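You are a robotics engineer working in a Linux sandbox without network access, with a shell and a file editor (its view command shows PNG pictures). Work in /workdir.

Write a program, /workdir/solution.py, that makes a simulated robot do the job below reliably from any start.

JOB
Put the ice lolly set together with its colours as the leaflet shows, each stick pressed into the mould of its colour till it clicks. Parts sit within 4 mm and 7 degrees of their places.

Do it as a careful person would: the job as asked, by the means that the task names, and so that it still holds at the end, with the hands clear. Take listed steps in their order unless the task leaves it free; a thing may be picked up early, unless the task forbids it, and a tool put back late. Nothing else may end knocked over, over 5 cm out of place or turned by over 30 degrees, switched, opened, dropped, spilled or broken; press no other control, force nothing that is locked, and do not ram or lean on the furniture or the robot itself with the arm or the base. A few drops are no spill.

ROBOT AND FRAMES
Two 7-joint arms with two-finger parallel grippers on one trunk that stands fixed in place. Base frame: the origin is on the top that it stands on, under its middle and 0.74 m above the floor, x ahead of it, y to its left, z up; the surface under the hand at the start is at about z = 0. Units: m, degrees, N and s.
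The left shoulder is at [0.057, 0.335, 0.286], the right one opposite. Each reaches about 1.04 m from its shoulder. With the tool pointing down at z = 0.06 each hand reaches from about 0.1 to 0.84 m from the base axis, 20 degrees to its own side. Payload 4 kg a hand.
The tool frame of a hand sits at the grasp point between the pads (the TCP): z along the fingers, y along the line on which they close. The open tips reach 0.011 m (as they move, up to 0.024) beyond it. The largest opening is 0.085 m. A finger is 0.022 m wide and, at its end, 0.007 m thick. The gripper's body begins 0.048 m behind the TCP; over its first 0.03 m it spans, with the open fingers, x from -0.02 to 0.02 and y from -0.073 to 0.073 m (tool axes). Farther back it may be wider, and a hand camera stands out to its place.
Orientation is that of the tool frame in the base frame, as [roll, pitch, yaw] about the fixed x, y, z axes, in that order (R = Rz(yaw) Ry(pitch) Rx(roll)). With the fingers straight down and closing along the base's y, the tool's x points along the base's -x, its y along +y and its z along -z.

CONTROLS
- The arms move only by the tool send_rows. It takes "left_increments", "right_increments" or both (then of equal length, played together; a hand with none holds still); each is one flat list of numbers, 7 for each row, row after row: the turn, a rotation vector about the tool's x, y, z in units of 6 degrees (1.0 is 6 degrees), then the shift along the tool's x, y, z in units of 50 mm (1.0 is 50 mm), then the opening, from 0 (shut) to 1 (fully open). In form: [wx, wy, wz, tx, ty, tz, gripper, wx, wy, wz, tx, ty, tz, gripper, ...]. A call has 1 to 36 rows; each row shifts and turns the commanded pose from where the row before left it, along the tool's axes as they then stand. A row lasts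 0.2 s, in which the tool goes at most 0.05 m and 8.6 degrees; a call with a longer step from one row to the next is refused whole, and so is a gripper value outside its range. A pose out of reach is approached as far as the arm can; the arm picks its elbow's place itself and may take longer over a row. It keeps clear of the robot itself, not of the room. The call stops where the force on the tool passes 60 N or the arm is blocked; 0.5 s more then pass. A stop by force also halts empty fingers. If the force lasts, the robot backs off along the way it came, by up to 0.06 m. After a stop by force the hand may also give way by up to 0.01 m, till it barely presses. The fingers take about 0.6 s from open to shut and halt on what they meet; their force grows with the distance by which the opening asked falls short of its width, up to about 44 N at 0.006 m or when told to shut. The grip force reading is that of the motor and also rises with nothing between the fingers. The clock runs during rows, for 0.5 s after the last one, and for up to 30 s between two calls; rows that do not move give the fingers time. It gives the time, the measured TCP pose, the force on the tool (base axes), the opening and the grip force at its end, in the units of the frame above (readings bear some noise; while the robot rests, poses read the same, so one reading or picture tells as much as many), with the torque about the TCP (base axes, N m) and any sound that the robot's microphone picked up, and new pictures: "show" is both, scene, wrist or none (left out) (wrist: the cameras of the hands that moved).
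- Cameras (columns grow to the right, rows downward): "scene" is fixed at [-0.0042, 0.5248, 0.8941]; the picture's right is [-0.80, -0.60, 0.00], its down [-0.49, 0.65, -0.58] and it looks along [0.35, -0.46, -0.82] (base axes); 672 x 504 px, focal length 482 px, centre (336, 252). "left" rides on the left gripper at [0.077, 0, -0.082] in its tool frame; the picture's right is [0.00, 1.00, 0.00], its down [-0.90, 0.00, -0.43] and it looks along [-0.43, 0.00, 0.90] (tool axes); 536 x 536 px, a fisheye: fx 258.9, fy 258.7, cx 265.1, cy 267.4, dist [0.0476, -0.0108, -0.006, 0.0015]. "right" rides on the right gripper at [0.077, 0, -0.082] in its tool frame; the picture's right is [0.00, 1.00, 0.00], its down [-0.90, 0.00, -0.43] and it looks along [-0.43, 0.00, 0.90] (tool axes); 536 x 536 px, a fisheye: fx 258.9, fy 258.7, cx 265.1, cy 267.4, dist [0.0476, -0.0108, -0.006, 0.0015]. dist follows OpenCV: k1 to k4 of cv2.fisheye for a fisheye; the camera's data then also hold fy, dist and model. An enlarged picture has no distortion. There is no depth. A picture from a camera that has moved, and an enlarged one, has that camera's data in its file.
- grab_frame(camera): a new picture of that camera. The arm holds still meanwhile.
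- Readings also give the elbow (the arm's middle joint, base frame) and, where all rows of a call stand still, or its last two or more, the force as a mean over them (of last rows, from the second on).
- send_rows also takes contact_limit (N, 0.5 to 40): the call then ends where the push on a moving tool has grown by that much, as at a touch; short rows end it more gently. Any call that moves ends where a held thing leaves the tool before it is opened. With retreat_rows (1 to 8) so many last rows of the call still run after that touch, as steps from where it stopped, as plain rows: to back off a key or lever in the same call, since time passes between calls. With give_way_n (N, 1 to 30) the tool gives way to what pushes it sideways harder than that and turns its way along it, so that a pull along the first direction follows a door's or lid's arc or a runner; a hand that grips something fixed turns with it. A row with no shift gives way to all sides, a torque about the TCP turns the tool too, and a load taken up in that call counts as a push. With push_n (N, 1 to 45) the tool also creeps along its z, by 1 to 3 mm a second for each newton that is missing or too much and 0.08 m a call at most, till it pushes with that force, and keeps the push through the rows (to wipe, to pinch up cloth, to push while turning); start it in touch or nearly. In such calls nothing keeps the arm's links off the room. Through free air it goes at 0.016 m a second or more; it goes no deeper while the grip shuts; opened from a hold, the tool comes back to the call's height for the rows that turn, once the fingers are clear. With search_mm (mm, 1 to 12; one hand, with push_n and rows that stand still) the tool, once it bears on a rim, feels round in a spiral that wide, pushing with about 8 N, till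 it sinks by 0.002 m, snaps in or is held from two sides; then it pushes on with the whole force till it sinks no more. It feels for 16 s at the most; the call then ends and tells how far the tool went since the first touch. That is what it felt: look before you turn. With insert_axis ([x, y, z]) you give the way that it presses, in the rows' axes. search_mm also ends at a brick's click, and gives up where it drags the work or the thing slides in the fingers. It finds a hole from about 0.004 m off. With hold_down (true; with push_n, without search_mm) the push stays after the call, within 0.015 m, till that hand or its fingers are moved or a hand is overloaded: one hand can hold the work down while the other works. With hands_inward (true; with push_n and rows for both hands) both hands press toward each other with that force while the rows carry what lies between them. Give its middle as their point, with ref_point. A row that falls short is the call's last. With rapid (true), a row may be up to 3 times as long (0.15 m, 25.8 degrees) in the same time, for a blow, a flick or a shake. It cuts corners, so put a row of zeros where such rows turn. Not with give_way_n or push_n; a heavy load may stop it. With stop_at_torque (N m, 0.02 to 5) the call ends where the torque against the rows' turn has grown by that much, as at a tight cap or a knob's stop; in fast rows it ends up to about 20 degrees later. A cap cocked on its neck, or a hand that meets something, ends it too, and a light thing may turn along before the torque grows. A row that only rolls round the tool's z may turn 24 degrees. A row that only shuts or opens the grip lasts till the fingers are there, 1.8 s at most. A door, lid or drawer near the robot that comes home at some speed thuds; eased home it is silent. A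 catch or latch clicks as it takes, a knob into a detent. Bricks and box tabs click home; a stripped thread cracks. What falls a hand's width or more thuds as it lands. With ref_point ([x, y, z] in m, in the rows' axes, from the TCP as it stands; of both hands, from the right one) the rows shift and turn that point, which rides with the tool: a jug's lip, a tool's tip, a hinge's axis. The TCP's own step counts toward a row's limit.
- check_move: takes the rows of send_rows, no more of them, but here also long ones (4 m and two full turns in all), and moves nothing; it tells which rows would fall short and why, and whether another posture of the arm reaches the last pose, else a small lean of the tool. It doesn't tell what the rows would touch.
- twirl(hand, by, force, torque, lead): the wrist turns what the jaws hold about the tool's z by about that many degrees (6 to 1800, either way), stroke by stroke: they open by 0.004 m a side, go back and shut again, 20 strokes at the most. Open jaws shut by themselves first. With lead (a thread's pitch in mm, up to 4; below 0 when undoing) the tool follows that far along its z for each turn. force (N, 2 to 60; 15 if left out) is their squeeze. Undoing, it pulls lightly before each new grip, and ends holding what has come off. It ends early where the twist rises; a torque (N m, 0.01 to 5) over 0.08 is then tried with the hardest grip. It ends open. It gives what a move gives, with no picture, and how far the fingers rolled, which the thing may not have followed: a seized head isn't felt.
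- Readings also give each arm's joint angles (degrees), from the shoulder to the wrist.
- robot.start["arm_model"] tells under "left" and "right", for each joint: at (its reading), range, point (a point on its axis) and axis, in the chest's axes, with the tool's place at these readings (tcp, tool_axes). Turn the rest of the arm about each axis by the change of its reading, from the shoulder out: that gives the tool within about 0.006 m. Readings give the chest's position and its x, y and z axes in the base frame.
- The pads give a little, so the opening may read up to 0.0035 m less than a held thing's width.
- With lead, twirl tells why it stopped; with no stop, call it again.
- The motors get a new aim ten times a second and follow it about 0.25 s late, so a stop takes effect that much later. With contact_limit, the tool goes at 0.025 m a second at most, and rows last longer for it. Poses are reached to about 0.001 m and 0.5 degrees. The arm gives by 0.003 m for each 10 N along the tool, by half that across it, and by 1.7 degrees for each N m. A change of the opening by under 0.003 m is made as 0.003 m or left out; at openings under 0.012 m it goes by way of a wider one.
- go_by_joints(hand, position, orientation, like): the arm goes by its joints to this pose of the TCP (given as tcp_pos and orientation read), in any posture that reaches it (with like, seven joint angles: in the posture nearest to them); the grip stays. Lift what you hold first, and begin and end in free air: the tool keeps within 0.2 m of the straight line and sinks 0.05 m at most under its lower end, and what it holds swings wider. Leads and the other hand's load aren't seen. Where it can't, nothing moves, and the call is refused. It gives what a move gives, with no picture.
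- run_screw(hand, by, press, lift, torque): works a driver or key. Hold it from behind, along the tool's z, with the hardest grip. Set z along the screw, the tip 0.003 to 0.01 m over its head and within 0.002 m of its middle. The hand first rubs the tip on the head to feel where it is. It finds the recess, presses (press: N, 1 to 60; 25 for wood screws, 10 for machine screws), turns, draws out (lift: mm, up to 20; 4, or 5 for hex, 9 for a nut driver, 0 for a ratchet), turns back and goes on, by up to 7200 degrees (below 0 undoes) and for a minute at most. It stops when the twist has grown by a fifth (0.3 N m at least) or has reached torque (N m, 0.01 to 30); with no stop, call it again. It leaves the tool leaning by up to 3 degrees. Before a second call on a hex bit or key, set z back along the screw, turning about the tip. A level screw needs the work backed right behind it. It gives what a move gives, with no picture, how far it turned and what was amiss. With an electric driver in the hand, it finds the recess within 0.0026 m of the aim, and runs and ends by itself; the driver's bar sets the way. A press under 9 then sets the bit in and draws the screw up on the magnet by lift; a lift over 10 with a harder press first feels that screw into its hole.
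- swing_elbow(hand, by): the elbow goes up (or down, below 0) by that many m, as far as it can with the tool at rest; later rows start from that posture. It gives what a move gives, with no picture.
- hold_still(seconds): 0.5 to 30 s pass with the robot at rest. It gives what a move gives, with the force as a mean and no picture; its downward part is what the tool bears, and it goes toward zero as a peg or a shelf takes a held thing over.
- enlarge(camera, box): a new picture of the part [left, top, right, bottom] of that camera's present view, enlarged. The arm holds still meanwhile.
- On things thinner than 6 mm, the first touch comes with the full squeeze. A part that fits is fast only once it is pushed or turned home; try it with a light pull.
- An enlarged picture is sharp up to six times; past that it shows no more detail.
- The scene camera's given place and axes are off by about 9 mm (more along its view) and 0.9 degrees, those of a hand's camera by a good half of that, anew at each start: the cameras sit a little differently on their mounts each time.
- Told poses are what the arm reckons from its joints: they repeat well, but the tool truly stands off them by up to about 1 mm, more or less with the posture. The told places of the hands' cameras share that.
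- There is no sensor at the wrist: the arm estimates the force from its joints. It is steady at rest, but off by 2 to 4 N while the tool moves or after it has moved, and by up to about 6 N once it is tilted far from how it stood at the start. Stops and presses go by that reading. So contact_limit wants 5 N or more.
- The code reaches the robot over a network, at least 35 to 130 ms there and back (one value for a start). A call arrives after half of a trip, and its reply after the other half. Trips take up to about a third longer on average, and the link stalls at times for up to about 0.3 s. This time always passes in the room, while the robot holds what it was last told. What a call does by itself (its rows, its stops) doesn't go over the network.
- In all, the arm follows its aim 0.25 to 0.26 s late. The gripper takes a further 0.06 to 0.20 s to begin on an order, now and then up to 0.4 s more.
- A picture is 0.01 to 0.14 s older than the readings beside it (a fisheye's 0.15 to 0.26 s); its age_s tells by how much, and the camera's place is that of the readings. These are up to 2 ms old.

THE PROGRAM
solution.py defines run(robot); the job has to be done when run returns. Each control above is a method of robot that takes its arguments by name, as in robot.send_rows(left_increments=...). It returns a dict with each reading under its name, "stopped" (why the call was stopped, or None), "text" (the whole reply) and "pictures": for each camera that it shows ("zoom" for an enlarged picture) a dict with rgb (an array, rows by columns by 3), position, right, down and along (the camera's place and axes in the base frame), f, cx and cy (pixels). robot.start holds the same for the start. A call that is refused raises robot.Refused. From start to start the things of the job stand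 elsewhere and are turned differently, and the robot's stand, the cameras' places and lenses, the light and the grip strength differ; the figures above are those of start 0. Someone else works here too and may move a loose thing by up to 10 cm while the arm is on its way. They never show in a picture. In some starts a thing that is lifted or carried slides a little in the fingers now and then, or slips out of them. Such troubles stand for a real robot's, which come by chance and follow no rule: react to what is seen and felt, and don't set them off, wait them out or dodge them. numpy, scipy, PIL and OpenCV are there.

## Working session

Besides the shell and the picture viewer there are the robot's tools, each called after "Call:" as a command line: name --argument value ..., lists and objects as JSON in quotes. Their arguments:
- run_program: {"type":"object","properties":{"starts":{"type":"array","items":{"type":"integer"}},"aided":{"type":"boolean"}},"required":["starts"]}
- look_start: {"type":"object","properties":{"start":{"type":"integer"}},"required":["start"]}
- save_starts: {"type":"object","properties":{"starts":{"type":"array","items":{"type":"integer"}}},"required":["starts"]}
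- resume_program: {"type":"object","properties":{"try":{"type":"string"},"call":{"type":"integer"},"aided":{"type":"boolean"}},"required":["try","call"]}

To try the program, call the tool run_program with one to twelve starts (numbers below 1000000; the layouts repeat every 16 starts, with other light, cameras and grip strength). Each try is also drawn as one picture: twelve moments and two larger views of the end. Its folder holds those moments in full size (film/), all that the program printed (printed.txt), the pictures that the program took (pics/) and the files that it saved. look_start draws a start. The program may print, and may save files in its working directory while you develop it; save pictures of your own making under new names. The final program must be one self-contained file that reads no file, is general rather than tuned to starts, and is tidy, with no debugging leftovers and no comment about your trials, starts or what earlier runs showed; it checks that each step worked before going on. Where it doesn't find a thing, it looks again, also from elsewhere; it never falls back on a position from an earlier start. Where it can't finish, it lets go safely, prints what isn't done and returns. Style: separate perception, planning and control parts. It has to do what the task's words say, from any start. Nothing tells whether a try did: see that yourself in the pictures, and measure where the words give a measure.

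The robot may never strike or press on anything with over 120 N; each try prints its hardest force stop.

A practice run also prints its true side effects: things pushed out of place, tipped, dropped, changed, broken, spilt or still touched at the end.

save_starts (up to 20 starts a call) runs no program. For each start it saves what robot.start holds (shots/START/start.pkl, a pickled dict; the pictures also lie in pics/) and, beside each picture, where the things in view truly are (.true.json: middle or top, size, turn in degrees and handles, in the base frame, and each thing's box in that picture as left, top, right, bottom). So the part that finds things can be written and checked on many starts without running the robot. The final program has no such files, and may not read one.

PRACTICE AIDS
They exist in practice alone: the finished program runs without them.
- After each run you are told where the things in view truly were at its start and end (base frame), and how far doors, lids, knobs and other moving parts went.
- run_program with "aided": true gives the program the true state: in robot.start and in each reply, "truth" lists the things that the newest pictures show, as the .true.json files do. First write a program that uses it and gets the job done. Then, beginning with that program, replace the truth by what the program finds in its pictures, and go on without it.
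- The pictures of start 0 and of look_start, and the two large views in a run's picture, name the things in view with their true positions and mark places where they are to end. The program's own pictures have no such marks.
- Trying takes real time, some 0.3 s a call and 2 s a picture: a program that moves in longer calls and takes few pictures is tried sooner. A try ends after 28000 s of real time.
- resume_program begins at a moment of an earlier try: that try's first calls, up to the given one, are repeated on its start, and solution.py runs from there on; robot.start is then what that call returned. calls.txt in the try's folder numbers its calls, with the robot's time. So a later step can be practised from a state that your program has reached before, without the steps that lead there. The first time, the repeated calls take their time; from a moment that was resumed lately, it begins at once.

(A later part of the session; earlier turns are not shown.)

Call:
run_program --starts '[48,49,50,51,52,53,54,55,56,57,58,59]'

```text
start 48: the program ran to its end; ended at 604 s after 106 calls; force stops 0; side effects: none; picture: runs/025_start48/film.png
truly, at the start (base frame, m): lolly stand base middle [0.321, 0.125, 0.008], turned -105.0 degrees; stand end middle [0.471, 0.056, 0.028], turned -3.0 degrees; stand end middle [0.471, 0.185, 0.028], turned 16.0 degrees; mould rack middle [0.32, -0.218, 0.014], turned -92.0 degrees; red lolly mould middle [0.274, 0.368, 0.04], turned -70.0 degrees; orange lolly mould middle [0.383, 0.509, 0.04], turned 22.0 degrees; yellow lolly mould middle [0.289, 0.492, 0.04], turned -119.0 degrees; green lolly mould middle [0.537, 0.265, 0.04], turned -167.0 degrees; blue lolly mould middle [0.467, 0.476, 0.04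], turned -29.0 degrees; purple lolly mould middle [0.402, 0.385, 0.04], turned -117.0 degrees; red lolly stick middle [0.585, 0.101, 0.018], turned -147.0 degrees; orange lolly stick middle [0.205, -0.151, 0.018], turned -54.0 degrees; yellow lolly stick middle [0.443, -0.35, 0.018], turned -126.0 degrees; green lolly stick middle [0.504, -0.05, 0.018], turned -124.0 degrees; blue lolly stick middle [0.594, -0.303, 0.018], turned -159.0 degrees; purple lolly stick middle [0.591, -0.151, 0.018], turned 67.0 degrees
truly, at the end (base frame, m): lolly stand base middle [0.321, 0.125, 0.008], turned -105.0 degrees; stand end middle [0.407, 0.081, 0.012], turned -2.0 degrees; stand end middle [0.422, 0.293, 0.028], turned 22.0 degrees; mould rack middle [0.32, -0.218, 0.014], turned -92.0 degrees; red lolly mould middle [0.274, 0.368, 0.04], turned -70.0 degrees; orange lolly mould middle [0.383, 0.509, 0.04], turned 22.0 degrees; yellow lolly mould middle [0.289, 0.492, 0.04], turned -119.0 degrees; green lolly mould middle [0.523, 0.29, 0.04], turned -140.0 degrees; blue lolly mould middle [0.467, 0.476, 0.04], turned -29.0 degrees; purple lolly mould middle [0.402, 0.385, 0.04], turned -117.0 degrees; orange lolly stick middle [0.205, -0.151, 0.018], turned -54.0 degrees; yellow lolly stick middle [0.443, -0.35, 0.018], turned -126.0 degrees; green lolly stick middle [0.504, -0.05, 0.018], turned -124.0 degrees; blue lolly stick middle [0.594, -0.303, 0.018], turned -159.0 degrees; purple lolly stick middle [0.591, -0.151, 0.018], turned 67.0 degrees; leaflet middle [0.505, 0.149, 0.159], turned 156.0 degrees
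Giving up: the leaflet is nowhere to be seen.
Not done: base, rack, red mould, orange mould, yellow mould, green mould, blue mould, purple mould, red stick, orange stick, yellow stick, green stick, blue stick, purple stick, first end, second end.

start 49: the program ran to its end; ended at 1094 s after 713 calls; force stops 0; side effects: none; picture: runs/025_start49/film.png
truly, at the start (base frame, m): lolly stand base middle [0.36, 0.243, 0.008], turned -4.0 degrees; stand end middle [0.315, 0.374, 0.028], turned -58.0 degrees; stand end middle [0.497, 0.096, 0.028], turned 53.0 degrees; mould rack middle [0.154, -0.061, 0.014], turned -84.0 degrees; red lolly mould middle [0.577, 0.553, 0.04], turned -163.0 degrees; orange lolly mould middle [0.455, 0.522, 0.04], turned 113.0 degrees; yellow lolly mould middle [0.194, 0.472, 0.04], turned 112.0 degrees; green lolly mould middle [0.325, 0.505, 0.04], turned -53.0 degrees; blue lolly mould middle [0.54, 0.342, 0.04], turned 5.0 degrees; purple lolly mould middle [0.354, 0.566, 0.04], turned 12.0 degrees; red lolly stick middle [0.326, 0.101, 0.018], turned 61.0 degrees; orange lolly stick middle [0.278, -0.205, 0.018], turned -176.0 degrees; yellow lolly stick middle [0.463, 0.029, 0.018], turned 114.0 degrees; green lolly stick middle [0.305, 0.003, 0.018], turned -179.0 degrees; blue lolly stick middle [0.585, -0.16, 0.018], turned 102.0 degrees; purple lolly stick middle [0.358, -0.14, 0.018], turned 174.0 degrees
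truly, at the end (base frame, m): lolly stand base middle [0.36, 0.243, 0.008], turned -4.0 degrees; stand end middle [0.249, 0.252, 0.033], turned -4.0 degrees; stand end middle [0.472, 0.235, 0.033], turned -4.0 degrees; mould rack middle [0.36, 0.245, 0.065], turned -4.0 degrees; red lolly mould middle [0.424, 0.206, 0.045], turned 176.0 degrees; orange lolly mould middle [0.357, 0.211, 0.045], turned -4.0 degrees; yellow lolly mould middle [0.291, 0.217, 0.045], turned -4.0 degrees; green lolly mould middle [0.429, 0.273, 0.045], turned 176.0 degrees; blue lolly mould middle [0.363, 0.276, 0.045], turned -4.0 degrees; purple lolly mould middle [0.297, 0.283, 0.045], turned -4.0 degrees; red lolly stick middle [0.424, 0.206, 0.075], turned 176.0 degrees; orange lolly stick middle [0.357, 0.211, 0.075], turned 175.0 degrees; yellow lolly stick middle [0.291, 0.217, 0.075], turned 176.0 degrees; green lolly stick middle [0.429, 0.273, 0.075], turned 176.0 degrees; blue lolly stick middle [0.363, 0.276, 0.075], turned 176.0 degrees; purple lolly stick middle [0.297, 0.283, 0.075], turned 175.0 degrees
The set is put together.

start 50: the program ran to its end; ended at 1038 s after 741 calls; force stops 0; side effects: none; picture: runs/025_start50/film.png
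truly, at the start (base frame, m): lolly stand base middle [0.311, 0.02, 0.008], turned -90.0 degrees; stand end middle [0.339, 0.327, 0.028], turned 132.0 degrees; stand end middle [0.537, 0.043, 0.028], turned 52.0 degrees; mould rack middle [0.254, -0.257, 0.014], turned 18.0 degrees; red lolly mould middle [0.156, 0.092, 0.04], turned 117.0 degrees; orange lolly mould middle [0.424, 0.367, 0.04], turned -5.0 degrees; yellow lolly mould middle [0.462, 0.091, 0.04], turned 99.0 degrees; green lolly mould middle [0.556, 0.15, 0.04], turned 142.0 degrees; blue lolly mould middle [0.59, -0.068, 0.04], turned -89.0 degrees; purple lolly mould middle [0.453, 0.313, 0.04], turned 81.0 degrees; red lolly stick middle [0.571, -0.278, 0.018], turned 130.0 degrees; orange lolly stick middle [0.593, -0.385, 0.018], turned -41.0 degrees; yellow lolly stick middle [0.58, -0.163, 0.018], turned -166.0 degrees; green lolly stick middle [0.437, -0.06, 0.018], turned -139.0 degrees; blue lolly stick middle [0.394, -0.407, 0.018], turned 124.0 degrees; purple lolly stick middle [0.441, -0.255, 0.052], turned -90.0 degrees
truly, at the end (base frame, m): lolly stand base middle [0.311, 0.02, 0.008], turned -90.0 degrees; stand end middle [0.31, 0.133, 0.033], turned 90.0 degrees; stand end middle [0.311, -0.092, 0.033], turned 90.0 degrees; mould rack middle [0.31, 0.021, 0.065], turned 90.0 degrees; red lolly mould middle [0.344, 0.086, 0.045], turned 90.0 degrees; orange lolly mould middle [0.343, 0.021, 0.045], turned -90.0 degrees; yellow lolly mould middle [0.345, -0.046, 0.045], turned 90.0 degrees; green lolly mould middle [0.277, 0.087, 0.045], turned 91.0 degrees; blue lolly mould middle [0.277, 0.02, 0.045], turned -89.0 degrees; purple lolly mould middle [0.277, -0.044, 0.045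], turned 90.0 degrees; red lolly stick middle [0.344, 0.086, 0.075], turned 90.0 degrees; orange lolly stick middle [0.343, 0.021, 0.075], turned 90.0 degrees; yellow lolly stick middle [0.345, -0.046, 0.075], turned -90.0 degrees; green lolly stick middle [0.277, 0.087, 0.075], turned 90.0 degrees; blue lolly stick middle [0.277, 0.02, 0.075], turned 90.0 degrees; purple lolly stick middle [0.277, -0.044, 0.075], turned -90.0 degrees
The set is put together.

start 51: the program ran to its end; ended at 1020 s after 689 calls; force stops 0; side effects: none; picture: runs/025_start51/film.png
truly, at the start (base frame, m): lolly stand base middle [0.319, 0.091, 0.008], turned -85.0 degrees; stand end middle [0.468, 0.206, 0.028], turned 122.0 degrees; stand end middle [0.47, 0.092, 0.028], turned 148.0 degrees; mould rack middle [0.266, -0.225, 0.014], turned 72.0 degrees; red lolly mould middle [0.249, 0.349, 0.04], turned -112.0 degrees; orange lolly mould middle [0.461, 0.354, 0.04], turned 180.0 degrees; yellow lolly mould middle [0.473, -0.006, 0.04], turned -30.0 degrees; green lolly mould middle [0.528, 0.394, 0.04], turned 22.0 degrees; blue lolly mould middle [0.367, 0.305, 0.04], turned -3.0 degrees; purple lolly mould middle [0.399, 0.42, 0.04], turned 45.0 degrees; red lolly stick middle [0.418, -0.374, 0.018], turned -166.0 degrees; orange lolly stick middle [0.57, -0.085, 0.018], turned 174.0 degrees; yellow lolly stick middle [0.701, -0.214, 0.018], turned -90.0 degrees; green lolly stick middle [0.571, -0.227, 0.018], turned -20.0 degrees; blue lolly stick middle [0.531, -0.34, 0.018], turned 78.0 degrees; purple lolly stick middle [0.573, 0.151, 0.018], turned -151.0 degrees
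truly, at the end (base frame, m): lolly stand base middle [0.319, 0.091, 0.008], turned -85.0 degrees; stand end middle [0.308, 0.203, 0.033], turned 96.0 degrees; stand end middle [0.33, -0.02, 0.033], turned 96.0 degrees; mould rack middle [0.318, 0.091, 0.065], turned 96.0 degrees; red lolly mould middle [0.345, 0.159, 0.045], turned -84.0 degrees; orange lolly mould middle [0.352, 0.094, 0.045], turned 96.0 degrees; yellow lolly mould middle [0.358, 0.028, 0.045], turned -85.0 degrees; green lolly mould middle [0.279, 0.154, 0.045], turned -83.0 degrees; blue lolly mould middle [0.286, 0.088, 0.045], turned -85.0 degrees; purple lolly mould middle [0.293, 0.024, 0.045], turned -85.0 degrees; red lolly stick middle [0.345, 0.159, 0.075], turned 95.0 degrees; orange lolly stick middle [0.352, 0.094, 0.075], turned 95.0 degrees; yellow lolly stick middle [0.358, 0.028, 0.075], turned 96.0 degrees; green lolly stick middle [0.279, 0.154, 0.075], turned 96.0 degrees; blue lolly stick middle [0.286, 0.088, 0.075], turned 95.0 degrees; purple lolly stick middle [0.293, 0.024, 0.075], turned 95.0 degrees
The set is put together.

start 52: the program ran to its end; ended at 1283 s after 742 calls; force stops 0; side effects: none; picture: runs/025_start52/film.png
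truly, at the start (base frame, m): lolly stand base middle [0.303, -0.083, 0.008], turned 177.0 degrees; stand end middle [0.494, 0.221, 0.028], turned -85.0 degrees; stand end middle [0.35, 0.191, 0.028], turned -37.0 degrees; mould rack middle [0.674, -0.126, 0.014], turned -115.0 degrees; red lolly mould middle [0.11, 0.056, 0.04], turned 169.0 degrees; orange lolly mould middle [0.086, 0.141, 0.04], turned 128.0 degrees; yellow lolly mould middle [0.235, 0.224, 0.04], turned 151.0 degrees; green lolly mould middle [0.193, 0.045, 0.04], turned -37.0 degrees; blue lolly mould middle [0.295, 0.106, 0.04], turned -175.0 degrees; purple lolly mould middle [0.047, 0.223, 0.04], turned -164.0 degrees; red lolly stick middle [0.664, 0.259, 0.018], turned 63.0 degrees; orange lolly stick middle [0.803, 0.083, 0.018], turned 170.0 degrees; yellow lolly stick middle [0.817, 0.146, 0.018], turned -135.0 degrees; green lolly stick middle [0.583, 0.149, 0.052], turned 0.0 degrees; blue lolly stick middle [0.431, 0.113, 0.018], turned -176.0 degrees; purple lolly stick middle [0.772, 0.244, 0.018], turned -49.0 degrees
truly, at the end (base frame, m): lolly stand base middle [0.303, -0.083, 0.008], turned 177.0 degrees; stand end middle [0.416, -0.088, 0.033], turned 177.0 degrees; stand end middle [0.192, -0.078, 0.033], turned 177.0 degrees; mould rack middle [0.304, -0.083, 0.065], turned 178.0 degrees; red lolly mould middle [0.24, -0.049, 0.045], turned 178.0 degrees; orange lolly mould middle [0.307, -0.05, 0.045], turned 178.0 degrees; yellow lolly mould middle [0.373, -0.054, 0.046], turned 178.0 degrees; green lolly mould middle [0.238, -0.114, 0.045], turned -2.0 degrees; blue lolly mould middle [0.302, -0.117, 0.045], turned 178.0 degrees; purple lolly mould middle [0.369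, -0.119, 0.045], turned -3.0 degrees; red lolly stick middle [0.24, -0.048, 0.075], turned 178.0 degrees; orange lolly stick middle [0.307, -0.05, 0.075], turned -2.0 degrees; yellow lolly stick middle [0.372, -0.054, 0.076], turned 177.0 degrees; green lolly stick middle [0.238, -0.114, 0.075], turned -3.0 degrees; blue lolly stick middle [0.302, -0.117, 0.075], turned 177.0 degrees; purple lolly stick middle [0.369, -0.119, 0.075], turned 177.0 degrees
Looking everything over: the first end slipped out of the left hand.
Trying again: it is unclear how the orange stick sits in the right hand.
Trying again: the green stick does not sit in its place.
The set is put together.

start 53: the program ran to its end; ended at 1950 s after 1238 calls; force stops 0; side effects: none; picture: runs/025_start53/film.png
truly, at the start (base frame, m): lolly stand base middle [0.299, 0.196, 0.008], turned 6.0 degrees; stand end middle [0.49, 0.185, 0.028], turned 166.0 degrees; stand end middle [0.551, 0.32, 0.028], turned 55.0 degrees; mould rack middle [0.18, -0.106, 0.014], turned 121.0 degrees; red lolly mould middle [0.44, 0.472, 0.04], turned -164.0 degrees; orange lolly mould middle [0.277, 0.357, 0.04], turned 80.0 degrees; yellow lolly mould middle [0.383, 0.313, 0.04], turned 14.0 degrees; green lolly mould middle [0.465, 0.588, 0.04], turned -5.0 degrees; blue lolly mould middle [0.376, 0.406, 0.04], turned -26.0 degrees; purple lolly mould middle [0.563, 0.201, 0.04], turned -142.0 degrees; red lolly stick middle [0.519, -0.233, 0.018], turned -33.0 degrees; orange lolly stick middle [0.533, 0.064, 0.018], turned -74.0 degrees; yellow lolly stick middle [0.401, 0.061, 0.018], turned -147.0 degrees; green lolly stick middle [0.405, -0.043, 0.05], turned -91.0 degrees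; blue lolly stick middle [0.615, -0.06, 0.018], turned 106.0 degrees; purple lolly stick middle [0.441, -0.105, 0.052], turned -90.0 degrees
truly, at the end (base frame, m): lolly stand base middle [0.245, 0.157, 0.008], turned 2.0 degrees; stand end middle [0.133, 0.154, 0.033], turned -178.0 degrees; stand end middle [0.356, 0.162, 0.033], turned 2.0 degrees; mould rack middle [0.244, 0.158, 0.065], turned -178.0 degrees; red lolly mould middle [0.312, 0.127, 0.045], turned -178.0 degrees; orange lolly mould middle [0.246, 0.125, 0.045], turned 2.0 degrees; yellow lolly mould middle [0.178, 0.122, 0.045], turned 2.0 degrees; green lolly mould middle [0.308, 0.193, 0.045], turned -178.0 degrees; blue lolly mould middle [0.242, 0.191, 0.045], turned 3.0 degrees; purple lolly mould middle [0.175, 0.188, 0.045], turned 2.0 degrees; red lolly stick middle [0.312, 0.127, 0.075], turned -177.0 degrees; orange lolly stick middle [0.246, 0.125, 0.075], turned -178.0 degrees; yellow lolly stick middle [0.178, 0.122, 0.075], turned -179.0 degrees; green lolly stick middle [0.308, 0.193, 0.075], turned 2.0 degrees; blue lolly stick middle [0.242, 0.191, 0.075], turned -178.0 degrees; purple lolly stick middle [0.175, 0.188, 0.075], turned 3.0 degrees
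Trying again: the second end did not go home.
Looking everything over: the rack slipped out of the left hand.
Looking everything over: the green mould slipped out of the left hand.
Looking everything over: the purple mould slipped out of the right hand.
Trying again: it is unclear how the purple mould sits in the left hand.
Trying again: it is unclear how the purple mould sits in the left hand.
Trying again: the right arm does not get where it should.
Trying again: the purple mould did not go home.
Looking everything over: the orange stick slipped out of the left hand.
Trying again: the green stick is not where it was.
The set is put together.

start 54: the program ran to its end; ended at 1171 s after 744 calls; force stops 0; side effects: none; picture: runs/025_start54/film.png
truly, at the start (base frame, m): lolly stand base middle [0.399, -0.055, 0.008], turned 91.0 degrees; stand end middle [0.142, -0.027, 0.028], turned 33.0 degrees; stand end middle [0.231, -0.112, 0.028], turned -144.0 degrees; mould rack middle [0.569, -0.156, 0.014], turned -74.0 degrees; red lolly mould middle [0.184, 0.167, 0.04], turned 135.0 degrees; orange lolly mould middle [0.244, 0.039, 0.04], turned 95.0 degrees; yellow lolly mould middle [0.366, 0.188, 0.04], turned -128.0 degrees; green lolly mould middle [0.048, 0.15, 0.04], turned -166.0 degrees; blue lolly mould middle [0.186, 0.066, 0.04], turned 0.0 degrees; purple lolly mould middle [0.015, 0.206, 0.04], turned 166.0 degrees; red lolly stick middle [0.624, 0.228, 0.018], turned 84.0 degrees; orange lolly stick middle [0.691, 0.339, 0.018], turned -159.0 degrees; yellow lolly stick middle [0.34, 0.009, 0.023], turned 101.0 degrees; green lolly stick middle [0.468, 0.148, 0.018], turned -63.0 degrees; blue lolly stick middle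 [0.787, -0.146, 0.018], turned 115.0 degrees; purple lolly stick middle [0.799, 0.161, 0.018], turned -8.0 degrees
truly, at the end (base frame, m): lolly stand base middle [0.399, -0.055, 0.008], turned 91.0 degrees; stand end middle [0.397, 0.057, 0.033], turned 91.0 degrees; stand end middle [0.401, -0.167, 0.033], turned -89.0 degrees; mould rack middle [0.398, -0.055, 0.065], turned -89.0 degrees; red lolly mould middle [0.431, 0.012, 0.045], turned 91.0 degrees; orange lolly mould middle [0.432, -0.053, 0.045], turned 91.0 degrees; yellow lolly mould middle [0.433, -0.121, 0.045], turned 90.0 degrees; green lolly mould middle [0.365, 0.01, 0.045], turned -89.0 degrees; blue lolly mould middle [0.364, -0.056, 0.045], turned -89.0 degrees; purple lolly mould middle [0.367, -0.12, 0.045], turned 91.0 degrees; red lolly stick middle [0.431, 0.012, 0.075], turned 92.0 degrees; orange lolly stick middle [0.432, -0.053, 0.075], turned 91.0 degrees; yellow lolly stick middle [0.433, -0.121, 0.075], turned -88.0 degrees; green lolly stick middle [0.365, 0.01, 0.075], turned 89.0 degrees; blue lolly stick middle [0.364, -0.056, 0.075], turned 91.0 degrees; purple lolly stick middle [0.367, -0.12, 0.075], turned 91.0 degrees
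Looking everything over: the yellow stick slipped out of the left hand.
The set is put together.

start 55: the program ran to its end; ended at 1385 s after 852 calls; force stops 0; side effects: none; picture: runs/025_start55/film.png
truly, at the start (base frame, m): lolly stand base middle [0.252, 0.237, 0.008], turned -1.0 degrees; stand end middle [0.456, 0.27, 0.028], turned -29.0 degrees; stand end middle [0.304, 0.069, 0.028], turned 19.0 degrees; mould rack middle [0.197, -0.149, 0.014], turned -98.0 degrees; red lolly mould middle [0.319, 0.497, 0.04], turned 6.0 degrees; orange lolly mould middle [0.578, 0.376, 0.04], turned -6.0 degrees; yellow lolly mould middle [0.497, 0.373, 0.04], turned 155.0 degrees; green lolly mould middle [0.547, 0.557, 0.04], turned 115.0 degrees; blue lolly mould middle [0.282, 0.373, 0.04], turned -66.0 degrees; purple lolly mould middle [0.38, 0.395, 0.04], turned 97.0 degrees; red lolly stick middle [0.335, -0.21, 0.018], turned -92.0 degrees; orange lolly stick middle [0.551, 0.068, 0.018], turned 30.0 degrees; yellow lolly stick middle [0.385, -0.065, 0.018], turned -26.0 degrees; green lolly stick middle [0.594, -0.206, 0.018], turned -124.0 degrees; blue lolly stick middle [0.574, 0.186, 0.018], turned 172.0 degrees; purple lolly stick middle [0.403, 0.068, 0.018], turned -99.0 degrees
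truly, at the end (base frame, m): lolly stand base middle [0.252, 0.238, 0.008], turned -1.0 degrees; stand end middle [0.364, 0.236, 0.033], turned -1.0 degrees; stand end middle [0.14, 0.24, 0.033], turned 179.0 degrees; mould rack middle [0.253, 0.239, 0.065], turned -1.0 degrees; yellow lolly mould middle [0.186, 0.207, 0.045], turned 179.0 degrees; green lolly mould middle [0.319, 0.269, 0.045], turned -1.0 degrees; blue lolly mould middle [0.253, 0.271, 0.045], turned -1.0 degrees; purple lolly mould middle [0.188, 0.272, 0.045], turned -2.0 degrees; orange lolly stick middle [0.251, 0.205, 0.075], turned 178.0 degrees; yellow lolly stick middle [0.186, 0.207, 0.075], turned 179.0 degrees; blue lolly stick middle [0.253, 0.271, 0.075], turned 179.0 degrees; purple lolly stick middle [0.188, 0.272, 0.075], turned 179.0 degrees
Looking everything over: a part has come out of its place.
The set is put together.

start 56: the program ran to its end; ended at 1283 s after 796 calls; force stops 0; side effects: none; picture: runs/025_start56/film.png
truly, at the start (base frame, m): lolly stand base middle [0.278, -0.23, 0.008], turned -176.0 degrees; stand end middle [0.345, -0.058, 0.028], turned 4.0 degrees; stand end middle [0.336, -0.366, 0.028], turned 154.0 degrees; mould rack middle [0.238, -0.574, 0.014], turned -8.0 degrees; red lolly mould middle [0.521, -0.025, 0.04], turned -167.0 degrees; orange lolly mould middle [0.265, -0.062, 0.04], turned -149.0 degrees; yellow lolly mould middle [0.58, 0.118, 0.04], turned 61.0 degrees; green lolly mould middle [0.455, 0.137, 0.04], turned -25.0 degrees; blue lolly mould middle [0.497, -0.097, 0.04], turned 106.0 degrees; purple lolly mould middle [0.334, 0.081, 0.04], turned -6.0 degrees; red lolly stick middle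 [0.551, -0.673, 0.016], turned 48.0 degrees; orange lolly stick middle [0.651, -0.578, 0.018], turned -168.0 degrees; yellow lolly stick middle [0.587, -0.319, 0.018], turned -41.0 degrees; green lolly stick middle [0.491, -0.231, 0.018], turned 18.0 degrees; blue lolly stick middle [0.578, -0.456, 0.018], turned -103.0 degrees; purple lolly stick middle [0.472, -0.356, 0.018], turned -92.0 degrees
truly, at the end (base frame, m): lolly stand base middle [0.279, -0.23, 0.008], turned -176.0 degrees; stand end middle [0.391, -0.224, 0.033], turned 4.0 degrees; stand end middle [0.167, -0.238, 0.033], turned -177.0 degrees; mould rack middle [0.278, -0.232, 0.065], turned 4.0 degrees; red lolly mould middle [0.345, -0.26, 0.045], turned 4.0 degrees; orange lolly mould middle [0.28, -0.263, 0.045], turned -176.0 degrees; yellow lolly mould middle [0.216, -0.268, 0.045], turned 4.0 degrees; green lolly mould middle [0.341, -0.194, 0.045], turned 4.0 degrees; blue lolly mould middle [0.276, -0.198, 0.045], turned 4.0 degrees; purple lolly mould middle [0.21, -0.203, 0.045], turned 4.0 degrees; red lolly stick middle [0.345, -0.26, 0.075], turned 3.0 degrees; orange lolly stick middle [0.28, -0.263, 0.075], turned 3.0 degrees; yellow lolly stick middle [0.216, -0.268, 0.075], turned 4.0 degrees; green lolly stick middle [0.341, -0.194, 0.075], turned 4.0 degrees; blue lolly stick middle [0.276, -0.198, 0.075], turned 4.0 degrees; purple lolly stick middle [0.21, -0.203, 0.075], turned -176.0 degrees
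Looking everything over: the red mould slipped out of the right hand.
Looking everything over: the purple stick slipped out of the right hand.
The set is put together.

start 57: the program ran to its end; ended at 1285 s after 834 calls; force stops 0; side effects: none; picture: runs/025_start57/film.png
truly, at the start (base frame, m): lolly stand base middle [0.274, 0.106, 0.008], turned -95.0 degrees; stand end middle [0.414, 0.082, 0.028], turned 10.0 degrees; stand end middle [0.477, 0.026, 0.028], turned 148.0 degrees; mould rack middle [0.27, -0.168, 0.014], turned -92.0 degrees; red lolly mould middle [0.424, 0.222, 0.04], turned 91.0 degrees; orange lolly mould middle [0.325, 0.452, 0.04], turned -114.0 degrees; yellow lolly mould middle [0.347, 0.281, 0.04], turned 150.0 degrees; green lolly mould middle [0.304, 0.348, 0.04], turned -30.0 degrees; blue lolly mould middle [0.236, 0.342, 0.04], turned -42.0 degrees; purple lolly mould middle [0.45, 0.551, 0.04], turned -162.0 degrees; red lolly stick middle [0.516, -0.112, 0.018], turned -139.0 degrees; orange lolly stick middle [0.509, -0.3, 0.018], turned 112.0 degrees; yellow lolly stick middle [0.516, 0.228, 0.018], turned 75.0 degrees; green lolly stick middle [0.543, -0.213, 0.018], turned 179.0 degrees; blue lolly stick middle [0.12, -0.08, 0.018], turned 94.0 degrees; purple lolly stick middle [0.392, -0.313, 0.018], turned -81.0 degrees
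truly, at the end (base frame, m): lolly stand base middle [0.274, 0.106, 0.008], turned -95.0 degrees; stand end middle [0.283, 0.218, 0.033], turned 85.0 degrees; stand end middle [0.264, -0.005, 0.033], turned 85.0 degrees; mould rack middle [0.273, 0.107, 0.065], turned -95.0 degrees; red lolly mould middle [0.311, 0.169, 0.045], turned 85.0 degrees; orange lolly mould middle [0.306, 0.105, 0.045], turned -95.0 degrees; yellow lolly mould middle [0.299, 0.039, 0.045], turned 85.0 degrees; green lolly mould middle [0.245, 0.177, 0.045], turned -95.0 degrees; blue lolly mould middle [0.239, 0.11, 0.045], turned -95.0 degrees; purple lolly mould middle [0.235, 0.044, 0.045], turned 85.0 degrees; red lolly stick middle [0.311, 0.169, 0.075], turned 83.0 degrees; orange lolly stick middle [0.306, 0.105, 0.075], turned 85.0 degrees; yellow lolly stick middle [0.299, 0.039, 0.075], turned 85.0 degrees; green lolly stick middle [0.245, 0.177, 0.075], turned -95.0 degrees; blue lolly stick middle [0.239, 0.11, 0.075], turned -95.0 degrees; purple lolly stick middle [0.235, 0.044, 0.075], turned 84.0 degrees
Looking everything over: the yellow stick slipped out of the left hand.
Looking everything over: the green stick slipped out of the right hand.
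Looking everything over: the green stick slipped out of the right hand.
Looking everything over: the green stick slipped out of the right hand.
The set is put together.

start 58: the program ran to its end; ended at 1283 s after 719 calls; force stops 0; side effects: none; picture: runs/025_start58/film.png
truly, at the start (base frame, m): lolly stand base middle [0.228, 0.18, 0.008], turned -98.0 degrees; stand end middle [0.459, 0.366, 0.028], turned 145.0 degrees; stand end middle [0.343, 0.084, 0.028], turned 7.0 degrees; mould rack middle [0.195, -0.133, 0.014], turned 120.0 degrees; red lolly mould middle [0.365, 0.527, 0.04], turned 68.0 degrees; orange lolly mould middle [0.476, 0.543, 0.04], turned 175.0 degrees; yellow lolly mould middle [0.358, 0.243, 0.04], turned 102.0 degrees; green lolly mould middle [0.523, 0.462, 0.04], turned -19.0 degrees; blue lolly mould middle [0.565, 0.275, 0.04], turned 71.0 degrees; purple lolly mould middle [0.482, 0.218, 0.04], turned 104.0 degrees; red lolly stick middle [0.562, -0.073, 0.018], turned 159.0 degrees; orange lolly stick middle [0.405, -0.23, 0.018], turned -117.0 degrees; yellow lolly stick middle [0.508, -0.242, 0.018], turned 130.0 degrees; green lolly stick middle [0.425, 0.048, 0.018], turned 7.0 degrees; blue lolly stick middle [0.545, 0.067, 0.018], turned 74.0 degrees; purple lolly stick middle [0.663, -0.157, 0.018], turned 95.0 degrees
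truly, at the end (base frame, m): lolly stand base middle [0.228, 0.18, 0.008], turned -98.0 degrees; stand end middle [0.243, 0.291, 0.033], turned 81.0 degrees; stand end middle [0.212, 0.07, 0.033], turned 82.0 degrees; mould rack middle [0.159, -0.161, 0.014], turned 0.0 degrees; red lolly mould middle [0.365, 0.527, 0.04], turned 68.0 degrees; orange lolly mould middle [0.476, 0.543, 0.04], turned 175.0 degrees; yellow lolly mould middle [0.358, 0.243, 0.04], turned 102.0 degrees; green lolly mould middle [0.523, 0.462, 0.04], turned -19.0 degrees; blue lolly mould middle [0.565, 0.275, 0.04], turned 71.0 degrees; purple lolly mould middle [0.482, 0.218, 0.04], turned 104.0 degrees; red lolly stick middle [0.562, -0.073, 0.018], turned 159.0 degrees; orange lolly stick middle [0.405, -0.23, 0.018], turned -117.0 degrees; yellow lolly stick middle [0.508, -0.242, 0.018], turned 130.0 degrees; green lolly stick middle [0.425, 0.048, 0.018], turned 7.0 degrees; blue lolly stick middle [0.545, 0.067, 0.018], turned 74.0 degrees; purple lolly stick middle [0.663, -0.157, 0.018], turned 95.0 degrees
Trying again: the rack is not where it was.
Looking everything over: there is no way to bring the rack to its place.
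Looking everything over: there is no way to bring the rack to its place.
Looking everything over: a part has come out of its place.
Looking everything over: there is no way to bring the rack to its place.
Looking everything over: there is no way to bring the rack to its place.
Not done: rack, red mould, orange mould, yellow mould, green mould, blue mould, purple mould, red stick, orange stick, yellow stick, green stick, blue stick, purple stick.

start 59: the program ran to its end; ended at 1275 s after 825 calls; force stops 0; side effects: none; picture: runs/025_start59/film.png
truly, at the start (base frame, m): lolly stand base middle [0.22, 0.025, 0.008], turned 3.0 degrees; stand end middle [0.342, 0.362, 0.028], turned 65.0 degrees; stand end middle [0.404, 0.146, 0.028], turned 175.0 degrees; mould rack middle [0.178, -0.189, 0.014], turned -4.0 degrees; red lolly mould middle [0.513, 0.305, 0.04], turned -67.0 degrees; orange lolly mould middle [0.463, 0.411, 0.04], turned -88.0 degrees; yellow lolly mould middle [0.166, 0.133, 0.04], turned 23.0 degrees; green lolly mould middle [0.372, 0.237, 0.04], turned 54.0 degrees; blue lolly mould middle [0.456, 0.297, 0.04], turned -90.0 degrees; purple lolly mould middle [0.482, 0.224, 0.04], turned -58.0 degrees; red lolly stick middle [0.45, -0.082, 0.018], turned 118.0 degrees; orange lolly stick middle [0.579, -0.292, 0.018], turned -42.0 degrees; yellow lolly stick middle [0.528, -0.068, 0.018], turned -6.0 degrees; green lolly stick middle [0.388, -0.067, 0.018], turned 79.0 degrees; blue lolly stick middle [0.524, -0.256, 0.018], turned -172.0 degrees; purple lolly stick middle [0.51, -0.143, 0.018], turned -128.0 degrees
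truly, at the end (base frame, m): lolly stand base middle [0.22, 0.025, 0.008], turned 3.0 degrees; stand end middle [0.109, 0.019, 0.033], turned -177.0 degrees; stand end middle [0.332, 0.03, 0.033], turned -177.0 degrees; mould rack middle [0.22, 0.024, 0.065], turned 3.0 degrees; red lolly mould middle [0.287, -0.005, 0.045], turned -177.0 degrees; orange lolly mould middle [0.222, -0.008, 0.045], turned -177.0 degrees; yellow lolly mould middle [0.156, -0.014, 0.045], turned 3.0 degrees; green lolly mould middle [0.284, 0.061, 0.045], turned 3.0 degrees; blue lolly mould middle [0.217, 0.058, 0.045], turned -177.0 degrees; purple lolly mould middle [0.153, 0.053, 0.045], turned -177.0 degrees; red lolly stick middle [0.287, -0.005, 0.075], turned 3.0 degrees; orange lolly stick middle [0.222, -0.008, 0.075], turned 3.0 degrees; yellow lolly stick middle [0.156, -0.013, 0.075], turned 3.0 degrees; green lolly stick middle [0.284, 0.061, 0.075], turned 3.0 degrees; blue lolly stick middle [0.217, 0.058, 0.075], turned 3.0 degrees; purple lolly stick middle [0.153, 0.053, 0.075], turned -176.0 degrees
Trying again: the draining block is not where it was.
The set is put together.
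```

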